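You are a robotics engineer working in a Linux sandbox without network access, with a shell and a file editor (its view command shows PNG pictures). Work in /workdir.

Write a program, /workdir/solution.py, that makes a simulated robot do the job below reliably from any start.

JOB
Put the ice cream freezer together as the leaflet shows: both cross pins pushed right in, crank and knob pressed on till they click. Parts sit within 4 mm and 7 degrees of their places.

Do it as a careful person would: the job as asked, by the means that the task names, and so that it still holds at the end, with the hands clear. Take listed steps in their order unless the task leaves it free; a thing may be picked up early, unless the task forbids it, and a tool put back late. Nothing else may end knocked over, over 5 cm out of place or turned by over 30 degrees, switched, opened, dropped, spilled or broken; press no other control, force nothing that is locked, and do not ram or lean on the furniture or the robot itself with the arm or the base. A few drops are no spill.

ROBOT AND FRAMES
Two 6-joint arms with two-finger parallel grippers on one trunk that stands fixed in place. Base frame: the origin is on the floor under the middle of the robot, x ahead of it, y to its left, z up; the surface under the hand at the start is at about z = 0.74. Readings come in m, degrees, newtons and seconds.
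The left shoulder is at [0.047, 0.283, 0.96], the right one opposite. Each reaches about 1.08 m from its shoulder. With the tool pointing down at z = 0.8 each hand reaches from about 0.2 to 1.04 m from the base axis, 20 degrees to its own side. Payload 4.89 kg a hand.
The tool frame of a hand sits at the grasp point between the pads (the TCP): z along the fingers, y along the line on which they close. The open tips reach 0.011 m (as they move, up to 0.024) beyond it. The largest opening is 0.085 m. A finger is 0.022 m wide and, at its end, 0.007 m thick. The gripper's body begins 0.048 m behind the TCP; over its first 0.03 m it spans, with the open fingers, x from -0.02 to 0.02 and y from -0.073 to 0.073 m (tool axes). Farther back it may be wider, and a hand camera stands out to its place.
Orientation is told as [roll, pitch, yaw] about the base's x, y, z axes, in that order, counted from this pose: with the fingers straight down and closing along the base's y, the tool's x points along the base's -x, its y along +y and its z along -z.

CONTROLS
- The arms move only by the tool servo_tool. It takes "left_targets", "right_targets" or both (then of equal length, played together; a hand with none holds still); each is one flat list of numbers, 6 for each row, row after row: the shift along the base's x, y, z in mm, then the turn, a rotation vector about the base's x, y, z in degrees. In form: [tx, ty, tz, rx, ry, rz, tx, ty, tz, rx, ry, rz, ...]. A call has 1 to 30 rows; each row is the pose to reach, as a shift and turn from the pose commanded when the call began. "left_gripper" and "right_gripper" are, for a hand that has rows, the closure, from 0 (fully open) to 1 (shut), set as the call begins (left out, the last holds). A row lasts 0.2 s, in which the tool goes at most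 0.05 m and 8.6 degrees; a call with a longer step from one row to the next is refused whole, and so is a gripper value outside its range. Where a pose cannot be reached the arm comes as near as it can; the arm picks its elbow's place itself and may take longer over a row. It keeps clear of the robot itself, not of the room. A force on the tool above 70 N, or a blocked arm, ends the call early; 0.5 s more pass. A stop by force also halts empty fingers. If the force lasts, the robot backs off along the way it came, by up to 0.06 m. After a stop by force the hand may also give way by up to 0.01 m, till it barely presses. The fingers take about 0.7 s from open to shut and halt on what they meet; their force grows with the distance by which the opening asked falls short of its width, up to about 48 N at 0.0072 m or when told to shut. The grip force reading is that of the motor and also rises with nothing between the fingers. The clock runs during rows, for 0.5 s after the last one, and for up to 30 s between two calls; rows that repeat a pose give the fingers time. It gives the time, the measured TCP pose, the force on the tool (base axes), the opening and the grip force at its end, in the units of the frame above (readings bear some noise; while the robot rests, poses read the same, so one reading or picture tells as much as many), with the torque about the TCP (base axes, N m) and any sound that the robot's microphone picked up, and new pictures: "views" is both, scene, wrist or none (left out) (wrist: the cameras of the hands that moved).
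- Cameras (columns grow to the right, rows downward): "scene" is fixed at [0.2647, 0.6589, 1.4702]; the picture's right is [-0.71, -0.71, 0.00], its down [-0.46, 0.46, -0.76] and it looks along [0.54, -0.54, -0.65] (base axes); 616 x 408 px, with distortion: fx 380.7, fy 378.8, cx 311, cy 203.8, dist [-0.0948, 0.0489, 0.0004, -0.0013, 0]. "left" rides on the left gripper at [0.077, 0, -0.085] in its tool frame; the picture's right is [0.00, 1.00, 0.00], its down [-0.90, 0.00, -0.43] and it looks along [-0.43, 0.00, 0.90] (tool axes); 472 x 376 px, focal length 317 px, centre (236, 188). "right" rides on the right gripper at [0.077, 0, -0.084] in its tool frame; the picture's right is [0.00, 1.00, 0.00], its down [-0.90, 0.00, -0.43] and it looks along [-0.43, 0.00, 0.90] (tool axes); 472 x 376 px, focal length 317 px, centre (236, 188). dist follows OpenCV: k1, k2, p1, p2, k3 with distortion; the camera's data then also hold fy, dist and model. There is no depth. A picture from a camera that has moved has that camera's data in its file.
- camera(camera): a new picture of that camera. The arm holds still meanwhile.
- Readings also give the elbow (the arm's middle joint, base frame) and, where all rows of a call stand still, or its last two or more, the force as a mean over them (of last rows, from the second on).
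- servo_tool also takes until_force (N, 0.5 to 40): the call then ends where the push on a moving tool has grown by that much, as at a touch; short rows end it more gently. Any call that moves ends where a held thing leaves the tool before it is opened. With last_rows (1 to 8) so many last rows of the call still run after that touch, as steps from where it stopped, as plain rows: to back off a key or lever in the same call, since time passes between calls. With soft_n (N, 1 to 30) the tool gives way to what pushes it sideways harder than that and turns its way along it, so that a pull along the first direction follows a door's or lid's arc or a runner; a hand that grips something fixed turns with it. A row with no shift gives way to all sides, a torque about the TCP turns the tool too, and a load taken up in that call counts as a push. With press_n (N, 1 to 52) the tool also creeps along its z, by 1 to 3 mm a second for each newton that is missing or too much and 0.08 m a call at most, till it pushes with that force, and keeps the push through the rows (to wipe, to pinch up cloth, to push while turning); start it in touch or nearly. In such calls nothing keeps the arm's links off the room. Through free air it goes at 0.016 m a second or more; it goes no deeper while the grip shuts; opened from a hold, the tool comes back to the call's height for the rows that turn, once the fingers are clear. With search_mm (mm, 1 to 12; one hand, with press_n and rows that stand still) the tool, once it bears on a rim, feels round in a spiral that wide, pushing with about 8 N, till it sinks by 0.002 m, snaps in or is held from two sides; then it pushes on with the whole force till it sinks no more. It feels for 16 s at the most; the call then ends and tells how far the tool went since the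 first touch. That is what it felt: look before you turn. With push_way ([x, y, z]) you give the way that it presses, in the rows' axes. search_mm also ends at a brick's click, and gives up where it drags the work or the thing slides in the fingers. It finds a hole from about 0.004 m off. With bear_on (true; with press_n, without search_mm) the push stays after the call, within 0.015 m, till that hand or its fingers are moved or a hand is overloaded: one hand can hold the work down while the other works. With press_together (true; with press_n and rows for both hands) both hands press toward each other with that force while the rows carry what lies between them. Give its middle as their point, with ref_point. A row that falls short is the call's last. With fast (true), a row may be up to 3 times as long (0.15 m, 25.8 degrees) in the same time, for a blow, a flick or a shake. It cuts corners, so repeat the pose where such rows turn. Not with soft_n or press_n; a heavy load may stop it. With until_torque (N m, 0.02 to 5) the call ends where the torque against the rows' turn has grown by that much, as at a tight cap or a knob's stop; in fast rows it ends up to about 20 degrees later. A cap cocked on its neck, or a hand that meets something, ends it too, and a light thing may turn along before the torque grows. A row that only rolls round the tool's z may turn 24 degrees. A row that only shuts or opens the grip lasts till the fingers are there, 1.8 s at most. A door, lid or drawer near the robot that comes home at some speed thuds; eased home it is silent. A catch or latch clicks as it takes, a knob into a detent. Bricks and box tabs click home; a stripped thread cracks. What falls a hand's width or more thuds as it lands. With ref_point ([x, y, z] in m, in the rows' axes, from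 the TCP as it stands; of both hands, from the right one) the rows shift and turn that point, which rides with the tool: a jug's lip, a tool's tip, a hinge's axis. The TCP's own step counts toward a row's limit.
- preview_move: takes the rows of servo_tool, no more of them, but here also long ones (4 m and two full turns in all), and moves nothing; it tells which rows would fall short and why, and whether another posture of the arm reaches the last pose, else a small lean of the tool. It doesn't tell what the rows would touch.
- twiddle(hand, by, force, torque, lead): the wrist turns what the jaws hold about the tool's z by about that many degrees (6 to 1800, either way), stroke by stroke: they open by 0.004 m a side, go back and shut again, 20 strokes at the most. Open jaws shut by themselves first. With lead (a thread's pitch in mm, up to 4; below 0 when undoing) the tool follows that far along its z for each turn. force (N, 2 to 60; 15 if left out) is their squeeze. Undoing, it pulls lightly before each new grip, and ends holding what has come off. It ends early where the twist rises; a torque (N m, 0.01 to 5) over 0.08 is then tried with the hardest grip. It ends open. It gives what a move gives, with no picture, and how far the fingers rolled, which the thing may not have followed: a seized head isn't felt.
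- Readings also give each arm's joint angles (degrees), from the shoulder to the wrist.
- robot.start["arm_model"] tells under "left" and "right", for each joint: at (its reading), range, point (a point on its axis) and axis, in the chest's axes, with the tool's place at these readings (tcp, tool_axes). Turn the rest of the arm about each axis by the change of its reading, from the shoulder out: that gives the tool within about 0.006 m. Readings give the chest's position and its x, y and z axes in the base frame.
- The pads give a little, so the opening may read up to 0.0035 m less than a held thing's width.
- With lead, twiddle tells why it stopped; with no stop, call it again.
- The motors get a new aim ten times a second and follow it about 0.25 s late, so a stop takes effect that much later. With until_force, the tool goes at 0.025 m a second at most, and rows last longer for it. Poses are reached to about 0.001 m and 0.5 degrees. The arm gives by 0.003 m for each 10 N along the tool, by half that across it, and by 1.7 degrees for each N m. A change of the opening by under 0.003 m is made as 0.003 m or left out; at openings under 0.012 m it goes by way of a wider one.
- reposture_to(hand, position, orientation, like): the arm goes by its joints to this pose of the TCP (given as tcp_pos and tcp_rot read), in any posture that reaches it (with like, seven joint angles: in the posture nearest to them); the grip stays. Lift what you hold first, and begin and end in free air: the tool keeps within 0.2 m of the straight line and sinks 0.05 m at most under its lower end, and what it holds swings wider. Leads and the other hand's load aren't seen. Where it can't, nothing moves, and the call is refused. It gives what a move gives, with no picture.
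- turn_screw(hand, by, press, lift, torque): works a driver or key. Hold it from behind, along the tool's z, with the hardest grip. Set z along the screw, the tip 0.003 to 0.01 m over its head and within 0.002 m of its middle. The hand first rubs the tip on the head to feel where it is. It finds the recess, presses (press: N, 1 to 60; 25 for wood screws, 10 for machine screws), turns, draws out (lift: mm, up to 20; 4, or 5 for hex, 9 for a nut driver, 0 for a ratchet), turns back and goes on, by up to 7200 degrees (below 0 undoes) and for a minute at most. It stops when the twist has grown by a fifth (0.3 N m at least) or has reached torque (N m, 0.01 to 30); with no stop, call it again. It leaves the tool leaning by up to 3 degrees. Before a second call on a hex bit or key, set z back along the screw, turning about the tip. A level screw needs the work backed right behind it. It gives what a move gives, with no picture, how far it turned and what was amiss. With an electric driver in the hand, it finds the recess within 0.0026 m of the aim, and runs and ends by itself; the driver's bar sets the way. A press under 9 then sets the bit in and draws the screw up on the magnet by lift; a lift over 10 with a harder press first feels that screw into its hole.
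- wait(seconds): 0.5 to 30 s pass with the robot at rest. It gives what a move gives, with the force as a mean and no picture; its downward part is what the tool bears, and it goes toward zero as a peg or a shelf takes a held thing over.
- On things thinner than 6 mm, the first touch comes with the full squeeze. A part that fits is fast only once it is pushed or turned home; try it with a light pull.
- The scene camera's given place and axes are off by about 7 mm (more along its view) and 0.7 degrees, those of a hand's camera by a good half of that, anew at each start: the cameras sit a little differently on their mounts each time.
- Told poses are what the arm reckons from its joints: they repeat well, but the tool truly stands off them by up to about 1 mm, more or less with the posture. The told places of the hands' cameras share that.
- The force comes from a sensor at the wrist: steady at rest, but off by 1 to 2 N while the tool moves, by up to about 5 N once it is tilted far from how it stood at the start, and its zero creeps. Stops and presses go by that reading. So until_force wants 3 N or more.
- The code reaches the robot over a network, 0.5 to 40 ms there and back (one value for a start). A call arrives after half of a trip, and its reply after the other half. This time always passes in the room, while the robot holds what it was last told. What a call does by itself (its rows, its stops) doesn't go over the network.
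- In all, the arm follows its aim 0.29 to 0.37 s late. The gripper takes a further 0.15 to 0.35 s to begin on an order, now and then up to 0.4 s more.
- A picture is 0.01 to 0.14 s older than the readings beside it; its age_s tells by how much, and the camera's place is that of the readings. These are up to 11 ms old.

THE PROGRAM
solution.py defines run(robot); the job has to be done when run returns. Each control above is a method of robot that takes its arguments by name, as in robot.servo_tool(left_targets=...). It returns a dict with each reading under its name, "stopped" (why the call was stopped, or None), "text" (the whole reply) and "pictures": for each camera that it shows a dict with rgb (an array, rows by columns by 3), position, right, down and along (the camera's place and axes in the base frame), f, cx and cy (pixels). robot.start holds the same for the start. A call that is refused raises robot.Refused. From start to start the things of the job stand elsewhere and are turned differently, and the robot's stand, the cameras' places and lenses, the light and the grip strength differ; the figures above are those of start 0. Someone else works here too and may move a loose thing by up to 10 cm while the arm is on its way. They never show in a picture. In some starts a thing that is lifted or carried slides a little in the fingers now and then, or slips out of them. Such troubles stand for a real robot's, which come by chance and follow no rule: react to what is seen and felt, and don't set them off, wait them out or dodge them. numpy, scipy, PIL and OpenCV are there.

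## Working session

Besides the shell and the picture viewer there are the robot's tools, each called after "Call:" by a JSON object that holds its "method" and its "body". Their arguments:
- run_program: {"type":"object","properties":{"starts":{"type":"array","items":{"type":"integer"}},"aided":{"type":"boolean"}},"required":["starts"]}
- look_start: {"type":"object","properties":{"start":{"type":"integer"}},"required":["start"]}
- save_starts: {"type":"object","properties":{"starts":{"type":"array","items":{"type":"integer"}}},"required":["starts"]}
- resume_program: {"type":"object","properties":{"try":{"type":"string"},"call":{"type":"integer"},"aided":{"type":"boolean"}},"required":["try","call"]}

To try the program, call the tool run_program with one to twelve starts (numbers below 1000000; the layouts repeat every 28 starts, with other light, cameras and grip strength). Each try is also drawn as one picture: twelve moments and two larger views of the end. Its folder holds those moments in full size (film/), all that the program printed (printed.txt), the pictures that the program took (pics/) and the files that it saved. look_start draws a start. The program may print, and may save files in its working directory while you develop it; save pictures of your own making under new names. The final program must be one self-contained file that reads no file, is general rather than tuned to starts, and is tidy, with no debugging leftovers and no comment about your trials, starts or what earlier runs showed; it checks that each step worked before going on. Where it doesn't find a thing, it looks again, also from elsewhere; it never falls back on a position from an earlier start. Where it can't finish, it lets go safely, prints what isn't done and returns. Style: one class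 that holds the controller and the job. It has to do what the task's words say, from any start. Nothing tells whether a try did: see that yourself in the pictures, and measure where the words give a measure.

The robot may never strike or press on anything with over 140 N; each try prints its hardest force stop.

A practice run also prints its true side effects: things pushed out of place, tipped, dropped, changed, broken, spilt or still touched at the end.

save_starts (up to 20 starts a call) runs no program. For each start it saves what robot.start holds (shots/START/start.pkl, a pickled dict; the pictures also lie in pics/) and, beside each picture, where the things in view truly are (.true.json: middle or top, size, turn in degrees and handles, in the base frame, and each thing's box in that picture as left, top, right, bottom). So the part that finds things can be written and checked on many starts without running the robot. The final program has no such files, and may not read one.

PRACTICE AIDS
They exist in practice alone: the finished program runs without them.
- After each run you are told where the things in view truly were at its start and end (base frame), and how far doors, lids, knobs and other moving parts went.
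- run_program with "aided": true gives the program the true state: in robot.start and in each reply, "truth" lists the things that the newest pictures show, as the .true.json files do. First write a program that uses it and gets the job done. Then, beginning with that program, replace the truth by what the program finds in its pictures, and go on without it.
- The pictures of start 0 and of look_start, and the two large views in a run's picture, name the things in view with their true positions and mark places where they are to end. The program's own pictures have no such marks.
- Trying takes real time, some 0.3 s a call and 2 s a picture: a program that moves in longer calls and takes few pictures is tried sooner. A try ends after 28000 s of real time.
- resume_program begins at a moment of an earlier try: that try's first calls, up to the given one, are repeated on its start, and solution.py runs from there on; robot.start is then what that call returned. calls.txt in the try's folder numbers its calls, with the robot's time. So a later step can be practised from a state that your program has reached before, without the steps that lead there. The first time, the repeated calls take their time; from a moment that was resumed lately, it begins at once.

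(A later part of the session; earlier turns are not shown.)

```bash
                views.append(self.look())
        return views

    def viewpoints(self, point, distance, count):
        """Poses of the working hand from which its camera sees the point, from different sides."""
        cloud, options = self.cloud(self.others()), []
        for yaw, tilt, away in product(range(-150, 151, 25), (-15, 0, 15, 30), (distance, 0.8 * distance)):
            tool = tool_pose((0, 0, 0), yaw, tilt)
            eye = np.array([0.077, 0, -0.085])
            tool = shifted(tool, point - apply(tool, eye + away * np.array([-sin(29), 0, cos(29)])))
            cost = strain(self.hand, tool) + 2 * (away < distance)
            if np.isfinite(cost):
                options.append((cost, yaw, tool, apply(tool, eye)))
        chosen, yaws = [], []
        for blocked, (_, yaw, tool, eye) in product((False, True), sorted(options, key=lambda o: o[0])):
            if len(chosen) == count or any(abs(yaw - other) < 60 for other in yaws):
                continue
            screens = [thing for thing in self.others() if thing.kind in ('tub', 'can', 'leaflet')]
            if blocked or not any(hidden(thing.shape, *apply(inverse(thing.pose), [eye, point])[:, None])[0]
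                                  for thing in screens):
                if min(hand_clearance(tool, MAX_OPENING, cloud), arm_clearance(self.hand, tool, cloud)) > 0.02:
                    chosen.append(tool)
                    yaws.append(yaw)
        return chosen

    def look_at(self, point, distance, count):
        if not self.viewpoints(point, distance, 1):
            self.use('left' if self.hand == 'right' else 'right')
        views = []
        for tool in self.viewpoints(point, distance, count):
            self.travel(tool, MAX_OPENING)
            views.append(self.look())
        return views

    def map_table(self, views):
        """Finds the table top: points on it, each with its distance from the edge."""
        cells = grid((0.3, 1.4), (-1, 1), 0.005)
        votes = 0
        for view in views:
            spots = pixel(view, project(view, np.c_[cells, np.full(len(cells), TABLE)]))
            votes = votes + view.free[spots] * (view.colours[-1][spots] - 0.45)
        mask = (votes > 0).reshape(-1, len(np.unique(cells[:, 1]))).astype(np.uint8)
        mask = cv2.morphologyEx(mask, cv2.MORPH_OPEN, np.ones((7, 7), np.uint8))
        outlines = cv2.findContours(mask, cv2.RETR_EXTERNAL, cv2.CHAIN_APPROX_SIMPLE)[0]
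        if not outlines:
            raise LookupError('the table is not in sight')
        hull = cv2.convexHull(np.vstack([o for o in outlines if len(outlines) == 1 or cv2.contourArea(o) > 400]))
        mask = cv2.fillConvexPoly(np.zeros_like(mask), hull, 1)
        inset = cv2.distanceTransform(mask, cv2.DIST_L2, 5).ravel() * 0.005
        self.table = SimpleNamespace(spots=cells[inset > 0], inset=inset[inset > 0])

    def add(self, name, T, carrier=None):
        """Notes a thing; carrier names what it stands in, if that is not the table."""
        kind = name.split()[0]
        self.things[name] = SimpleNamespace(name=name, kind=kind, shape=shape_of(kind), pose=T, carrier=carrier,
                                            fitted=False, lost=False)

    def recalibrate(self, views, reaches):
        parts = [thing for thing in self.things.values() if thing.kind not in ('leaflet', 'paddle')]
        for hand in SIDE:
            own = [view for view in views if view.hand == hand]
            self.mounting[hand] = calibrate(own, parts, self.mounting[hand], reaches)
            for view in own:
                mount(view, self.mounting[hand])
        for thing in parts:
            self.relocate(thing, fit(thing.shape, thing.pose, views, self.others(thing)))

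    def discover(self, names, views, least):
        for name in names:
            if name in self.things:
                continue
            shape = shape_of(name.split()[0])
            rests = shape.rests if name in CLICKS else shape.rests[:1]
            score, T = search(shape, rests, self.table.spots, views, self.others())
            if score > least:
                self.add(name, T)
            if score > least and name == 'holder':
                self.add('paddle 1', T @ mm(0, -28, 14), name)
                self.add('paddle 2', T @ mm(0, 28, 14), name)

    def take_stock(self):
        """Calibrates the cameras and finds the table and all that is on it."""
        large, small = ('tub', 'leaflet', 'can', 'lid', 'frame', 'holder', 'dasher'), ('crank', 'pin 1', 'pin 2', 'knob')
        self.use('left')
        views = self.survey(SURVEY)
        for hand in SIDE:
            self.mounting[hand] = rough_mounting([view for view in views if view.hand == hand])
        self.recalibrate(views, (6, 4))
        self.map_table(views)
        self.discover(large, views, 0.45)
        self.recalibrate(views, (6, 4, 2.5))
        self.discover(small, views, FOUND)
        if any(name not in self.things for name in large + small):
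            second = self.survey(SECOND_SURVEY)
            self.discover(large + small, second, FOUND)
            views += second
            self.discover(large + small, views, 0.4)
        self.recalibrate(views, (4, 2.5))
        missing = [name for name in large + small if name not in self.things]
        if missing:
            raise LookupError('not found: ' + ', '.join(missing))
        self.find_label(views)

    def find_label(self, views):
        """Turns the tub's model so that its -y side is the labelled one."""
        tub = self.things['tub']
        patch = np.array([[r * cos(a), r * sin(a), z] for a in range(-106, -73, 4)
                          for z in range(52, 82, 4) for r in [78.5 + z * 0.0843]]) / 1000
        votes = 0.0
        for view, (side, sign) in product(views, ((np.eye(4), 1), (turn(z=180), -1))):
            points = apply(tub.pose @ side, patch)
            facing = unit(view.camera[:3, 3] - points.mean(0)) @ -(tub.pose @ side)[:3, 1]
            seen = unobstructed(view, points, self.others(tub)) & (facing > 0.3)
            votes += sign * facing * (seen * (0.6 - view.colours[OAK][pixel(view, project(view, points))])).mean()
        if votes < 0:
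            tub.pose = tub.pose @ turn(z=180)
        self.note('label', votes)

    def riders(self, thing):
        """What stands in or on a thing, and on that in turn."""
        return [rider for other in self.things.values() if other.carrier == thing.name
                for rider in [other] + self.riders(other)]

    def relocate(self, thing, T):
        """Notes a thing's new pose; what it carries goes along."""
        for rider in self.riders(thing):
            rider.pose = T @ inverse(thing.pose) @ rider.pose
        thing.pose, thing.lost = T, False

    def track(self, thing, views, reaches=(9, 5, 2.5)):
        """Refines a thing's pose. Returns whether the pictures show it about there."""
        shape, others = thing.shape, self.others(thing)
        if thing.fitted:
            T, spread = fit(shape, thing.pose, views, others, SEATED, reaches=reaches[1:]), SEATED
        else:
            prior = levelled(shape, thing.pose, TABLE + 0.014 * bool(thing.carrier))
            T, spread = fit(shape, thing.pose, views, others, LOOSE, reaches=reaches, prior=prior), LOOSE
        if thing.kind in TURNS_FREELY and (thing.fitted or shape.period == 180):
            trials = [((T @ turn(z=angle))[:3, :3], apply(T, [shape.anchor])) for angle in range(-90, 90, 6)]
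            T = better_match(shape, T, trials, views, others, spread)
        score, amount = agreement(shape, T, views, others)
        self.note('track', thing.name, score, amount, difference(T, thing.pose))
        if amount < 0.1 or score < SEEN:
            return False
        self.relocate(thing, T)
        return True

    def seek(self, thing, views, radius, least=FOUND):
        """Searches the pictures for a thing near where it last was, lying any way on the table."""
        spots = self.table.spots
        spots = spots[np.linalg.norm(spots - apply(thing.pose, thing.shape.anchor)[:2], axis=1) < radius]
        riders = self.riders(thing)
        score, T = search(thing.shape, thing.shape.rests, spots, views, self.others(thing, *riders))
        self.note('seek', thing.name, score, T)
        if score < (0.6 * least if riders else least):
            return False
        if thing.shape.period == 180 and T[:3, 0] @ thing.pose[:3, 0] < 0:
            T = T @ turn(z=180)
        self.relocate(thing, T)
        thing.carrier, thing.fitted = None, False
        return not riders or self.track(thing, views)

    def follow(self, thing, views):
        """Like track, for a thing that may have been pushed some way."""
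        return (self.track(thing, views) or self.track(thing, views, (20, 14, 9, 5, 2.5))
                or self.seek(thing, views, 0.14))

    def review(self, views, *excepted):
        """Follows loose things that the pictures show to have been moved. Returns whether there were any."""
        moved = False
        for thing in self.others(self.load, self.things['leaflet'], *excepted):
            if not thing.carrier:
                score, amount = agreement(thing.shape, thing.pose, views, self.others(thing))
                if score < 0.35 and amount > (0.15 if thing.kind == 'tub' else 0.5):
                    before = thing.pose
                    thing.lost = not self.follow(thing, views)
                    moved |= thing.lost or gap(thing.pose, before)[0] > 8
        return moved

    def locate(self, thing):
        """Finds a thing that is not where it was, first nearby, then anywhere on the table."""
        thing.lost = True
        views = self.look_at(np.r_[apply(thing.pose, thing.shape.middle)[:2], TABLE + 0.02], 0.38, 2)
        self.review(views, thing)
        if self.seek(thing, views, 0.25) or not thing.fitted and self.track(thing, views):
            return
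        for stations, least in ((SURVEY, FOUND), (SECOND_SURVEY, 0.48)):
            views = self.survey(stations)
            self.review(views, thing)
            if self.seek(thing, views, 2, least):
                return
        raise LookupError(f'the {thing.name} is nowhere in sight')
EOF
python - <<'EOF'
s=open('/workdir/src_019/f_job.py').read()
a=s.index('    # ---- planning'); b=s.index('    # ---- handling')
open('/workdir/src/f_job.py','w').write("    def note(self, *args):\n        pass\n\n"+s[a:b].rstrip()+'\n')
import sys; sys.path.insert(0,'/workdir/dev')
from ed import *
sub('f',"self.chance.uniform(0, self.doubt, costs[0].shape)","self.chance.uniform(0, 0.5 * self.setbacks, costs[0].shape)")
sub('f',"""        unchecked, cloud = np.isfinite(costs), self.cloud(self.others(thing, self.things['dasher'] if thing.kind == 'paddle' else None))
""","""        unchecked = np.isfinite(costs)
        clouds = [self.cloud(self.others(thing))] * len(states)
        if thing.kind == 'paddle' and way is not None:
            clouds[ends] = [self.cloud(self.others(thing, self.things['dasher']))] * len(goals)
""")
sub('f',"grasps[g], ways[state], cloud)","grasps[g], ways[state], clouds[state])")
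between('f',"    def next_move(self","    def work_site",'''    def next_move(self, thing, goals, way=None):
        return self.plan(thing, goals, way, limit=6) or self.plan(thing, goals, way, self.stands(thing))

    def poke(self, thing, spot, way, shift=np.zeros(3)):
        """The hand and pose with which the shut fingertips bear on a spot of a thing, against the way."""
        cloud, options = self.cloud(self.others(thing)), []
        for hand, yaw, tilt in product(SIDE, range(-180, 180, 15), range(-45, 46, 15)):
            tool = tool_pose(spot, yaw, tilt)
            edge = -11 * np.sign(np.round(tool[:3, 0] @ way, 3))
            tool = tool @ mm(-edge, 0, -1000 * fingertip(0))
            poses = [tool, shifted(tool, way * 0.02), shifted(tool, UP * 0.03), shifted(tool, shift)]
            cost = strain(hand, np.array(poses)).max() + (hand != self.hand) + 10 * abs(tool[:3, 1] @ way)
            options.append((cost, len(options), hand, poses))
        for cost, _, hand, poses in sorted(options):
            if np.isfinite(cost) and all(min(hand_clearance(T, 0, cloud), arm_clearance(hand, T, cloud),
                                             headroom(T, 0)) > 0.002 for T in poses):
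                return hand, poses[0]
        raise RuntimeError(f'the fingers cannot get at the {thing.name}')

''')
sub('f',"grid((0.70, 0.87), (-0.16, 0.161), 0.01)","grid((0.70, 0.83), (-0.16, 0.161), 0.01)")
sub('f',"((places[:, 0] - 0.74) / 0.06) ** 2","((places[:, 0] - 0.735) / 0.04) ** 2")
sub('f',"2 * ramp(room, 0.07, 0.025))","2.5 * ramp(room, 0.09, 0.025))")
EOF
cat > src/g_job.py <<'EOF'
    # ---- handling

    def grip(self, thing, move):
        """Closes the fingers on a thing, unless it turns out to have been moved. Returns whether it is held."""
        self.use(move.hand)
        grasp, planned = move.grasp, thing.pose
        self.travel(within_reach(self.hand, shifted(planned @ grasp.pose @ mm(z=-BACK), UP * 0.1)), MAX_OPENING)
        views = []
        for near in (False, True):
            if near:
                self.travel(thing.pose @ grasp.pose @ mm(z=-BACK), grasp.opening)
            views.append(self.look())
            moved = self.review(views[-1:], thing)
            if not self.track(thing, views[-1:]):
                self.refind(thing)
                return False
            if moved or abs(apply(thing.pose, thing.shape.corners) - apply(planned, thing.shape.corners)).max() > 0.01:
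                return False
        self.track(thing, views, (3, 3, 2.5))
        target = thing.pose @ grasp.pose
        if self.go(target @ mm(z=-BACK), target, until_force=5) and gap(self.tool, target)[0] > 3:
            self.go(target @ mm(z=-BACK))
            raise RuntimeError(f'the fingers met something on the way to the {thing.name}')
        self.set_fingers(0)
        self.note('closed', self.opening * 1000, grasp.width * 1000)
        if abs(self.opening + 0.0007 - grasp.width) > 0.0025:
            self.let_go(grasp.opening)
            raise RuntimeError(f'the fingers missed the {thing.name}')
        view = self.look()
        self.load, self.grasp, self.origin = thing, grasp, SimpleNamespace(**vars(thing))
        self.in_hand = inverse(view.tool) @ thing.pose
        self.in_hand[1, 3] -= apply(self.in_hand, grasp.pivot)[1]
        T = fit(thing.shape, view.tool @ self.in_hand, [view], self.others(thing), GRIPPED, self.grip_frame(view.tool))
        self.note('gripped', agreement(thing.shape, T, [view], self.others(thing))[0], difference(T, view.tool @ self.in_hand))
        self.in_hand = inverse(view.tool) @ T
        return True

    def pick(self, thing, move):
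        """Grips a thing and lifts it. Returns whether it is held."""
        if not self.grip(thing, move):
            return False
        thing.carrier, thing.fitted = None, False
        self.go(shifted(self.aim, UP * LIFT), step=0.01)
        self.measure_load(self.look())
        return True

    def refind(self, thing):
        """Looks for a thing that is not where it was expected."""
        if thing.carrier:
            views = self.look_at(apply(thing.pose, thing.shape.middle), 0.33, 2)
            self.follow(self.things['tub' if thing.fitted else thing.carrier], views)
            if self.track(thing, views):
                return
        self.locate(thing)

    def grip_frame(self, tool):
        """Axes at the held spot: level, along the closing line, and upward."""
        closing = tool[:3, 1]
        level = unit(np.cross(closing, UP))
        return pose(apply(tool @ self.in_hand, self.grasp.pivot), np.stack([level, closing, np.cross(level, closing)], 1))

    def check_hold(self):
        """Notices a part that has slipped out, and where it will have fallen."""
        thing = self.load
        if self.opening > self.grasp.width - 0.0045 and 'left the tool' not in (self.reading['stopped'] or ''):
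            return
        self.load = None
        if np.linalg.norm((thing.pose - self.origin.pose)[:2, 3]) < 0.01:
            vars(thing).update(vars(self.origin))
        elif thing.name in ORDER and thing.kind != 'pin' and np.linalg.norm((thing.pose - self.seat(thing)[0])[:2, 3]) < 0.01:
            self.settle(thing, np.eye(4))
        else:
            thing.lost = True
        self.go(within_reach(self.hand, shifted(self.aim, UP * 0.04)))
        raise RuntimeError(f'the {thing.name} slipped out')

    def measure_load(self, view):
        """Sees whether the held part has slid or turned in the fingers."""
        self.check_hold()
        load, tool = self.load, view.tool
        shape, others, frame = load.shape, self.others(load), self.grip_frame(tool)
        prior = T = tool @ self.in_hand
        overhang = abs(apply(inverse(frame) @ prior, shape.middle)[0])
        spread = SLID + [0, 0, 0, 0, min(8, 600 * overhang), 0]
        if load.kind == 'paddle' and overhang < 0.02:
            spread = np.array([0.1, 0.1, 4, 0.1, 0.1, 0.1])
        steady = agreement(shape, prior, [view], others)[0]
        guess = fit(shape, prior, [view], others, spread, frame, (9, 5, 2.5))
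        if agreement(shape, guess, [view], others)[0] > max(steady + 0.08, 0.45):
            T = guess
        if steady < 0.7:
            slides = grid((-3 * spread[0], 3.1 * spread[0]), (-36, 9), 1.5 * spread[0]) / 1000 @ frame[:3, [0, 2]].T
            turned = [frame @ turn(y=angle) @ inverse(frame) @ prior for angle in np.linspace(-4, 4, 21) * spread[4]]
            T = better_match(shape, T, [(R[:3, :3], apply(R, shape.anchor) + slides) for R in turned],
                             [view], others, spread, frame)
        self.note('load', load.name, steady, *([] if T is prior else [agreement(shape, T, [view], others)[0], difference(inverse(frame) @ T @ mm(*1000 * self.grasp.pivot), inverse(frame) @ prior @ mm(*1000 * self.grasp.pivot))]))
        self.in_hand, load.pose = inverse(tool) @ T, T

    def let_go(self, opening):
        self.load = None
        self.set_fingers(opening)
        self.go(self.aim @ mm(z=-BACK), step=0.015)

    def set_down(self, T):
        thing = self.load
        self.travel(shifted(T, UP * LIFT) @ inverse(self.in_hand))
        self.measure_load(self.look())
        target = T @ inverse(self.in_hand)
        self.go(shifted(target, UP * 0.012), shifted(target, -UP * 0.004), until_force=8 if thing.kind == 'tub' else 4)
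        self.note('set', difference(thing.pose, T))
        self.let_go(self.grasp.opening)
        thing.pose = levelled(thing.shape, T, TABLE)
        thing.lost = not self.follow(thing, [self.look()])

    def drag(self, thing):
        """Draws a thing that the fingers cannot take hold of away from its nearest neighbour."""
        points, cloud = apply(thing.pose, thing.shape.cloud), self.cloud(self.others(thing))
        middle = apply(thing.pose, thing.shape.middle)
        spot = points[(points[:, 2] - 0.1 * np.linalg.norm(points - middle, axis=1)).argmax()]
        away = np.r_[unit(middle[:2] - cloud[cKDTree(cloud[:, :2]).query(middle[:2])[1], :2]) * 0.04, 0]
        if thing.carrier or self.table.inset[cKDTree(self.table.spots).query((middle + away)[:2])[1]] < 0.02:
            raise RuntimeError(f'there is no way to take the {thing.name}')
        hand, tool = self.poke(thing, spot, UP, away)
        self.use(hand)
        self.travel(shifted(tool, UP * 0.02), 0)
        self.go(shifted(tool, -UP * 0.002), until_force=3)
        self.go(shifted(self.aim, away), step=0.004, press_n=4, push_way=[0, 0, -1])
        self.go(shifted(self.aim, UP * 0.03))
        thing.pose, thing.lost = shifted(thing.pose, away), True

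    def settle(self, thing, twin):
        """Notes that a part has gone into its seat."""
        thing.pose, thing.fitted = self.seat(thing)[0] @ twin, True
        thing.carrier = GOES_ON[thing.kind] if thing.kind in ('paddle', 'knob') else 'tub'

    def sight_seat(self, thing, view):
        """Measures the held part and what it goes onto in one picture."""
        self.measure_load(view)
        tub = self.things['tub']
        if not self.track(tub, [view]) and self.review([view]):
            raise RuntimeError('something has been moved')
        if thing.kind in GOES_ON:
            self.track(self.things[GOES_ON[thing.kind]], [view])

    def insert(self, twin):
        """Brings the held part into its seat and lets go."""
        thing = self.load
        free, aim, goal, enough = FITTINGS[thing.kind]
        touch, strokes = {'pin': (3, 5), 'paddle': (4, 3)}.get(thing.kind, (4, 1))
        # A paddle leans a little outward, so that the finger passes the dasher's shaft.
        lean = turn(y=(-1.3 if thing.name.endswith('1') else 1.3) * (thing.kind == 'paddle'))

        def tool_at(out, aside=0):
            seat, way = self.seat(thing)
            return shifted(seat @ lean @ twin @ inverse(self.in_hand), (way * out + aside) / 1000)

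        def push(force):
            rest = (self.tool - tool_at(goal))[:3, 3] @ way
            return self.go(shifted(self.aim, -way * rest), step=0.005, until_force=force, soft_n=1)

        self.travel(tool_at(free))
        self.sight_seat(thing, self.look())
        self.go(tool_at(free), tool_at(aim), until_force=touch)
        self.clicked = False
        for offset in ((0, 0), (0, 0), (1.3, 0), (-1.3, 0), (0, 1.3), (0, -1.3), (2.6, 0), (-2.6, 0)):
            view = self.look()
            self.sight_seat(thing, view)
            way = self.seat(thing)[1]
            across = unit(np.cross(way, view.camera[:3, 2]))
            self.go(tool_at(aim, np.array(offset) @ [np.cross(across, way), across]), until_force=touch)
            for _ in range(strokes):
                if not push(touch) or self.distance_out(thing, twin) < min(enough, goal + 3):
                    break
            if thing.kind not in ('pin', 'paddle') and self.distance_out(thing, twin) < enough + 2:
                push(10)
            self.measure_load(self.look())
            out = self.distance_out(thing, twin)
            self.note('insert', thing.name, out)
            if out < enough:
                self.settle(thing, twin)
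                self.let_go(self.release_opening(self.grasp))
                return
            self.go(shifted(self.aim, way * max(0, aim / 1000 - (self.tool - tool_at(0))[:3, 3] @ way)), step=0.01)
        raise RuntimeError(f'the {thing.name} does not go in')

    def distance_out(self, thing, twin=np.eye(4)):
        """How far (mm) a part's highest-standing corner is out of its seat."""
        seat, way = self.seat(thing)
        return 1000 * ((apply(thing.pose, thing.shape.corners) - apply(seat @ twin, thing.shape.corners)) @ way).max()

    def standing_out(self, thing, views):
        """How far (mm) the pictures show a fitted part out of its seat; None if they do not show it."""
        seat, way = self.seat(thing)
        shape, others = shape_of('paddle ends') if thing.kind == 'paddle' else thing.shape, self.others(thing)
        spread = SEATED + np.r_[2 * abs(way), 0, 0, 0]
        T = fit(shape, thing.pose, views, others, spread)
        if agreement(shape, T, views, others)[0] < 0.7:
            places = apply(thing.pose, shape.anchor) + np.outer(np.arange(0, FITTINGS[thing.kind][1]) / 1000, way)
            T = better_match(shape, T, [(T[:3, :3], places)], views, others, spread)
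        score, amount = agreement(shape, T, views, others)
        out = 1000 * (apply(T, shape.middle) - apply(seat, shape.middle)) @ way
        self.note('seated', thing.name, score, amount, out)
        if amount < 0.1 or score < SEEN:
            return None
        self.relocate(thing, T)
        return out

    def press(self, thing):
        """Presses a part home with the shut fingertips, the crank and the knob until they click."""
        seat, way = self.seat(thing)
        ends = apply(thing.pose, thing.shape.corners[np.linalg.norm(thing.shape.corners[:, :2], axis=1) < 0.015])
        hand, tool = self.poke(thing, ends[ends @ way > (ends @ way).max() - 0.001].mean(0), way)
        home = shifted(tool, way * ((apply(seat, thing.shape.middle) - apply(thing.pose, thing.shape.middle)) @ way))
        self.use(hand)
        self.travel(shifted(tool, way * 0.02), 0)
        self.go(shifted(home, -way * 0.005), until_force=3 if thing.kind == 'pin' else 6)
        out = 1000 * (self.tool - home)[:3, 3] @ way
        for force in (12, 22, 32, 42, 52):
            if thing.kind in CLICKS and not self.clicked:
                self.play([self.aim] * 8, press_n=force, push_way=(-way).tolist())
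                out = 1000 * (self.tool - home)[:3, 3] @ way
        self.note('pressed', thing.name, out, self.clicked)
        self.go(shifted(self.aim, way * 0.02), step=0.01)
        thing.pose = shifted(thing.pose, (home - tool)[:3, 3] + way * max(0, out) / 1000)
        if out > 2.5 or thing.kind in CLICKS and not self.clicked:
            raise RuntimeError(f'the {thing.name} is not home yet')

    def align(self, thing, views):
        """Turns the dasher or the crank in line with the frame's seats. Returns whether it already is."""
        self.track(thing, views)
        period = thing.shape.period
        error = (difference(thing.pose, self.seat(thing)[0])[5] + period / 2) % period - period / 2
        self.note('align', thing.name, error)
        move = abs(error) > 4.5 and self.plan(thing, [(thing.pose @ turn(z=-error), 0)])
        if move and self.grip(thing, move):
            held = self.tool @ self.in_hand
            self.load = None
            self.play([held @ turn(z=-angle) @ inverse(self.in_hand) for angle in np.linspace(0, error, 25)])
            self.relocate(thing, thing.pose @ turn(z=-error))
            self.let_go(self.release_opening(self.grasp))
        return not move

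    def put_back(self):
        """Sets whatever the hand holds down on a free spot."""
        thing = self.load
        cloud, options = self.cloud(self.others(thing)), [(np.inf, 0, None)]
        for T, cost in self.stands(thing):
            drop = max(0, 0.002 - headroom(T @ inverse(self.in_hand), self.grasp.opening))
            T = shifted(T, UP * drop)
            tool = T @ inverse(self.in_hand)
            cost += 200 * drop + max(strain(self.hand, tool), strain(self.hand, shifted(tool, UP * LIFT)))
            if np.isfinite(cost):
                cost += self.crowding(thing, T, self.hand, self.grasp, None, cloud)
                options.append((cost + self.chance.uniform(0, 0.5 * self.setbacks), len(options), T))
        if min(options)[2] is None:
            raise LookupError(f'there is no place to put the {thing.name} down')
        self.set_down(min(options)[2])

    # ---- steps

    def persist(self, step, *arguments):
        """Repeats a step until it reports success."""
        self.setbacks = 0
        for _ in range(24):
            try:
                if self.load:
                    self.check_hold()
                    self.put_back()
                lost = [thing for thing in self.things.values() if thing.lost]
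                if lost:
                    self.locate(lost[0])
                elif step(*arguments):
                    return
            except (RuntimeError, self.robot.Refused) as trouble:
                print(f'Trying again: {trouble}')
                self.setbacks += 1
                if self.setbacks > 8:
                    break
        raise LookupError('too many attempts')

    def place_tub(self):
        """Stands the tub where both hands can work on it, with its label toward the robot."""
        tub = self.things['tub']
        site, blockers = self.work_site()
        self.note('site', site[:2, 3], [thing.name for thing in blockers])
        if site is tub.pose:
            self.travel(tool_pose(tub.pose[:3, 3] + [-0.19, 0, 0.21], 0, 25), MAX_OPENING)
            self.find_label([self.look()])
            return site is tub.pose
        for thing in blockers:
            move = self.plan(thing, self.stands(thing, [SimpleNamespace(shape=tub.shape, pose=site)]))
            if move:
                break
        else:
            thing, move = tub, self.next_move(tub, self.stands(tub) if blockers else [(site, 0)])
        if move is None:
            raise RuntimeError('there is no way to take the tub')
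        if self.pick(thing, move):
            self.set_down(move.target)
        return False

    def install(self, name):
        """Takes the next step toward having a part in its seat. Returns whether it is seen to be there."""
        thing = self.things[name]
        if thing.fitted:
            views = [self.look()]
            if self.standing_out(thing, views) is None:
                views = self.look_at(apply(thing.pose, thing.shape.middle) + UP * 0.05, 0.28, 2)
                self.follow(self.things['tub'], views)
            out = self.standing_out(thing, views)
            if out is None:
                thing.lost = True
                raise RuntimeError(f'the {name} is not in its seat')
            if thing.kind in ('paddle', 'pin') and out > 2.5 or thing.kind in CLICKS and not self.clicked:
                self.press(thing)
                if thing.kind in CLICKS:
                    return False
                out = 0
            if out < 4:
                turning = [other for other in (thing, self.things[thing.carrier]) if other.kind in TURNS_FREELY]
                return all(self.align(other, views) for other in turning)
            if thing.kind in CLICKS:
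                raise LookupError(f'the {name} has clicked, but stands out')
        seat, way = self.seat(thing)
        move = self.next_move(thing, [(seat @ twin, 0) for twin in self.twins(thing)], way)
        if move is None:
            self.drag(thing)
        elif self.pick(thing, move):
            if move.last:
                self.insert(inverse(seat) @ move.target)
            else:
                self.set_down(move.target)
        return False

    def finish(self):
        """Lets go of anything still held and takes the hand clear."""
        def lower():
            self.go(shifted(self.aim, -UP * (self.aim[2, 3] - TABLE)), until_force=5)
            self.let_go(self.grasp.opening)

        for step in (self.put_back, lower, self.park, lambda: self.go(shifted(self.aim, UP * 0.05))):
            try:
                if self.load or step not in (self.put_back, lower):
                    step()
            except (LookupError, RuntimeError, self.robot.Refused) as trouble:
                print(f'While clearing away: {trouble}')

    def run(self):
        to_do = list(ORDER)
        try:
            self.take_stock()
            self.persist(self.place_tub)
            while to_do:
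                self.persist(self.install, to_do[0])
                to_do.pop(0)
        except (LookupError, RuntimeError, self.robot.Refused) as trouble:
            print(f'Stopped, because {trouble}. Not fitted: {", ".join(to_do)}.')
        self.finish()


def run(robot):
    FreezerAssembly(robot).run()
EOF
python - <<'EOF'
import sys; sys.path.insert(0,'/workdir/dev')
from ed import *
w='/workdir/dev/wrap.py'
sub(w,"(t.pose.copy(), t.fitted, t.lost, t.floor)","(t.pose.copy(), t.fitted, t.lost, t.carrier)")
sub(w,"""for name, (T, fitted, lost, floor) in snap.items():
            s.add(name, T); vars(s.things[name]).update(fitted=fitted, lost=lost, floor=floor)""","""for name, (T, fitted, lost, carrier) in snap.items():
            s.add(name, T, carrier); vars(s.things[name]).update(fitted=fitted, lost=lost)
        s.skip = state['current']""")
sub(w,"""    def persist(s, step, *a):
        state = {k: v for k, v in vars(s).items() if k not in ('robot', 'reading', 'records', 'things', 'load', 'grasp')}""","""    def standing_out(s, thing, *a):
        r = super().standing_out(thing, *a); s.compare(thing.name); return r
    skip = None
    def persist(s, step, *a):
        if s.skip is not None and s.skip != a: return
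        s.skip = None; s.current = a
        state = {k: v for k, v in vars(s).items() if k not in ('robot', 'reading', 'records', 'things', 'load', 'grasp', 'origin', 'skip')}""")
sub(w,"opts = {a: b for a, b in k.items() if 'targets' not in a}","opts = {a: b for a, b in k.items() if 'targets' not in a and a != 'push_way'}")
o='/workdir/dev/off.py'
sub(o,"for name,(T,fitted,lost,floor,*_) in snap.items(): j.add(name,T); vars(j.things[name]).update(fitted=fitted,lost=lost,floor=floor)","for name,(T,fitted,lost,c) in snap.items(): j.add(name,T,c if isinstance(c,str) else None); vars(j.things[name]).update(fitted=fitted,lost=lost)")
sub(o,"def pick(s,t,m,*a,**k): s.want=m.grasp; r=super().pick(t,m,*a,**k); s.want=None; return r","def grip(s,t,m,*a,**k): s.want=m.grasp; r=super().grip(t,m,*a,**k); s.want=None; return r\n    def drag(s,t): s.log.append('DRAG '+t.name); super().drag(t); t.lost=False")
s=open('/workdir/dev/t5.py').read()
s="from off import *\n"+s[s.index('def layout'):]
s=s.replace("""    j=Off(SimpleNamespace(start={},Refused=ZeroDivisionError)); j.rows=0; j.log=[]; j.want=None
    for h in SIDE: j.put(h,tool_pose((0.42,0.6*SIDE[h],1.12)),MAX_OPENING)
""","    j=Off()\n").replace("else ''),T)","else ''),T,'holder' if k=='paddle' else None)").replace("j.take_stock=lambda:None; ","")
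s=s.replace("' '.join(j.log),flush","' '.join(j.log if VERB or os.environ.get('A') else [x for x in j.log if not re.search(r'\\[[lr]0 [0-4]\\.',x)]),flush").replace("from off import *","from off import *\nimport re")
open('/workdir/dev/t5.py','w').write(s)
EOF
python build.py dev; nproc; cd dev; time (seq 0 27 | OMP_NUM_THREADS=1 xargs -P 4 -n 1 python t5.py 2>&1 | cut -c1-260)
```

```text
1806 lines
2
2 11s rows 1111 site[0.73 0.04]['can'] site[0.73 0.04] tub[l0 -0.0] site[0.73 0.04] can[l0 -0.3] lid[l0 -0.2]
0 15s rows 1413 site[0.73 0.08]['dasher'] site[0.73 0.08] site[0.73 0.08] can[l0 -0.3] lid[l0 -0.2] crank[r2 16.0] crank[r1 10.3]
1 16s rows 1211 site[0.71 0.05] site[0.71 0.05] lid[l0 -0.2] crank[r2 15.7] crank[r1 10.2]
Trying again: no clear way there
Trying again: no clear way there
Trying again: no clear way there
Trying again: no clear way there
Trying again: no clear way there
Trying again: no clear way there
Trying again: no clear way there
Trying again: no clear way there
Trying again: no clear way there
Stopped, because too many attempts. Not fitted: pin 1, pin 2, crank, knob.
3 26s rows 768 site[0.75 0.06]['dasher'] site[0.75 0.06] tub[l0 -0.1] site[0.75 0.06] can[l0 -0.3] dasher[l0 -0.2] pin 1[l0 5.2] pin 1[l0 5.3]
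4 14s rows 1238 site[0.75 0.07] site[0.75 0.07] lid[l0 -0.2] crank[r2 16.9] crank[r1 11.1]
5 11s rows 1113 site[0.75 0.01] tub[r0 -0.2] site[0.75 0.01] can[r0 -0.1] lid[l0 -0.2]
Trying again: no clear way there
Trying again: no clear way there
Trying again: no clear way there
6 17s rows 1210 site[0.73 0.05] site[0.73 0.05] can[l0 -0.3] lid[l0 -0.2] crank[r1 15.1]
9 10s rows 1201 site[0.72 0.  ]['pin 1', 'pin 2'] site[0.72 0.  ]['pin 2'] site[0.72 0.  ] tub[r0 -0.1] site[0.72 0.  ] dasher[l0 -0.2] lid[l0 -0.2]
7 13s rows 1348 site[ 0.72 -0.06]['can', 'pin 1'] site[ 0.72 -0.06]['pin 1'] site[ 0.72 -0.06] site[ 0.72 -0.06] dasher[l0 -0.1] lid[l0 -0.2] crank[r1 13.4]
8 14s rows 1285 site[0.72 0.04]['pin 1'] site[0.72 0.04] tub[r0 -0.1] site[0.72 0.04] dasher[l0 -0.2] lid[l0 -0.2] crank[r1 11.1] knob[r1 9.1]
10 11s rows 1213 site[0.73 0.11] site[0.73 0.11] lid[l0 -0.2] crank[r1 11.1]
11 13s rows 1350 site[0.75 0.11]['can', 'pin 1'] site[0.75 0.11]['pin 1'] site[0.75 0.11] site[0.75 0.11] lid[l0 -0.2] crank[r1 13.5] knob[r0 -0.0]
13 11s rows 1216 site[ 0.7  -0.02]['can', 'pin 1'] site[ 0.7  -0.02]['pin 1'] site[ 0.7  -0.02] tub[l0 -0.1] site[ 0.7  -0.02] can[l0 -0.3] dasher[l0 -0.3] lid[l0 -0.2]
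12 15s rows 1497 site[ 0.72 -0.04]['can', 'dasher', 'pin 1'] site[ 0.72 -0.04]['dasher', 'pin 1'] site[ 0.72 -0.04]['pin 1'] site[ 0.72 -0.04] tub[l1 5.7] site[ 0.72 -0.04] tub[l0 -0.0] site[ 0.72 -0.04] can[l0 -0.3] lid[l0 -0.2] crank[r1 11.2]
14 13s rows 1228 site[0.77 0.06] site[0.77 0.06] can[r0 -0.1] pin 1[r1 9.5] crank[r1 11.3]
15 11s rows 1169 site[0.76 0.08]['can'] site[0.76 0.08] tub[l0 -0.2] site[0.76 0.08] can[l0 -0.3] lid[l0 -0.2] crank[r1 13.6] knob[r0 -0.2]
16 13s rows 1170 site[0.73 0.04] tub[r0 -0.1] site[0.73 0.04] can[r0 -0.0] lid[l0 -0.2] crank[r2 17.3] crank[r1 11.0]
17 14s rows 1250 site[0.72 0.11] site[0.72 0.11] dasher[l0 -0.1] pin 1[r1 6.0] crank[r1 10.7]
18 11s rows 1161 site[0.72 0.03]['can'] site[0.72 0.03] site[0.72 0.03] can[l0 -0.3] dasher[l0 -0.2] lid[l0 -0.2] crank[r1 10.8]
19 11s rows 1207 site[0.73 0.1 ]['can', 'lid'] site[0.73 0.1 ]['lid'] site[0.73 0.1 ] tub[l0 -0.1] site[0.73 0.1 ] can[l0 -0.3]
20 11s rows 1193 site[0.76 0.01]['pin 1'] site[0.76 0.01] tub[r0 -0.1] site[0.76 0.01] can[r0 -0.1] lid[l0 -0.2] crank[r1 10.9]
22 8s rows 1058 site[0.75 0.02] tub[r0 -0.1] site[0.75 0.02] can[r0 -0.2]
21 13s rows 1230 site[0.75 0.07] tub[r0 -0.2] site[0.75 0.07] lid[l0 -0.2] crank[r2 16.6] crank[r1 10.7]
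23 14s rows 1244 site[ 0.72 -0.02]['pin 1'] site[ 0.72 -0.02] tub[r0 -0.2] site[ 0.72 -0.02] can[r0 -0.0] lid[l0 -0.2] crank[r2 16.2] crank[r1 10.6]
24 12s rows 1197 site[0.75 0.05] tub[r0 -0.1] site[0.75 0.05] lid[l0 -0.2] crank[r2 16.0] crank[r1 10.4]
25 11s rows 1233 site[0.73 0.  ]['dasher'] site[0.73 0.  ] tub[l0 -0.2] site[0.73 0.  ] can[l1 11.3] can[l0 -0.1] dasher[l0 -0.2] lid[l0 -0.2] crank[r1 11.5]
26 9s rows 1180 site[0.75 0.05]['can'] site[0.75 0.05] tub[l0 -0.0] site[0.75 0.05] can[l0 -0.3] lid[l0 -0.2] crank[r1 10.8]
27 5s rows 1228 site[0.72 0.01]['can'] site[0.72 0.01] tub[l0 -0.1] site[0.72 0.01] can[l0 -0.3] dasher[l0 -0.3] lid[l0 -0.2] crank[r1 13.7]
real	1m44.350s
user	3m21.939s
sys	0m1.827s
```

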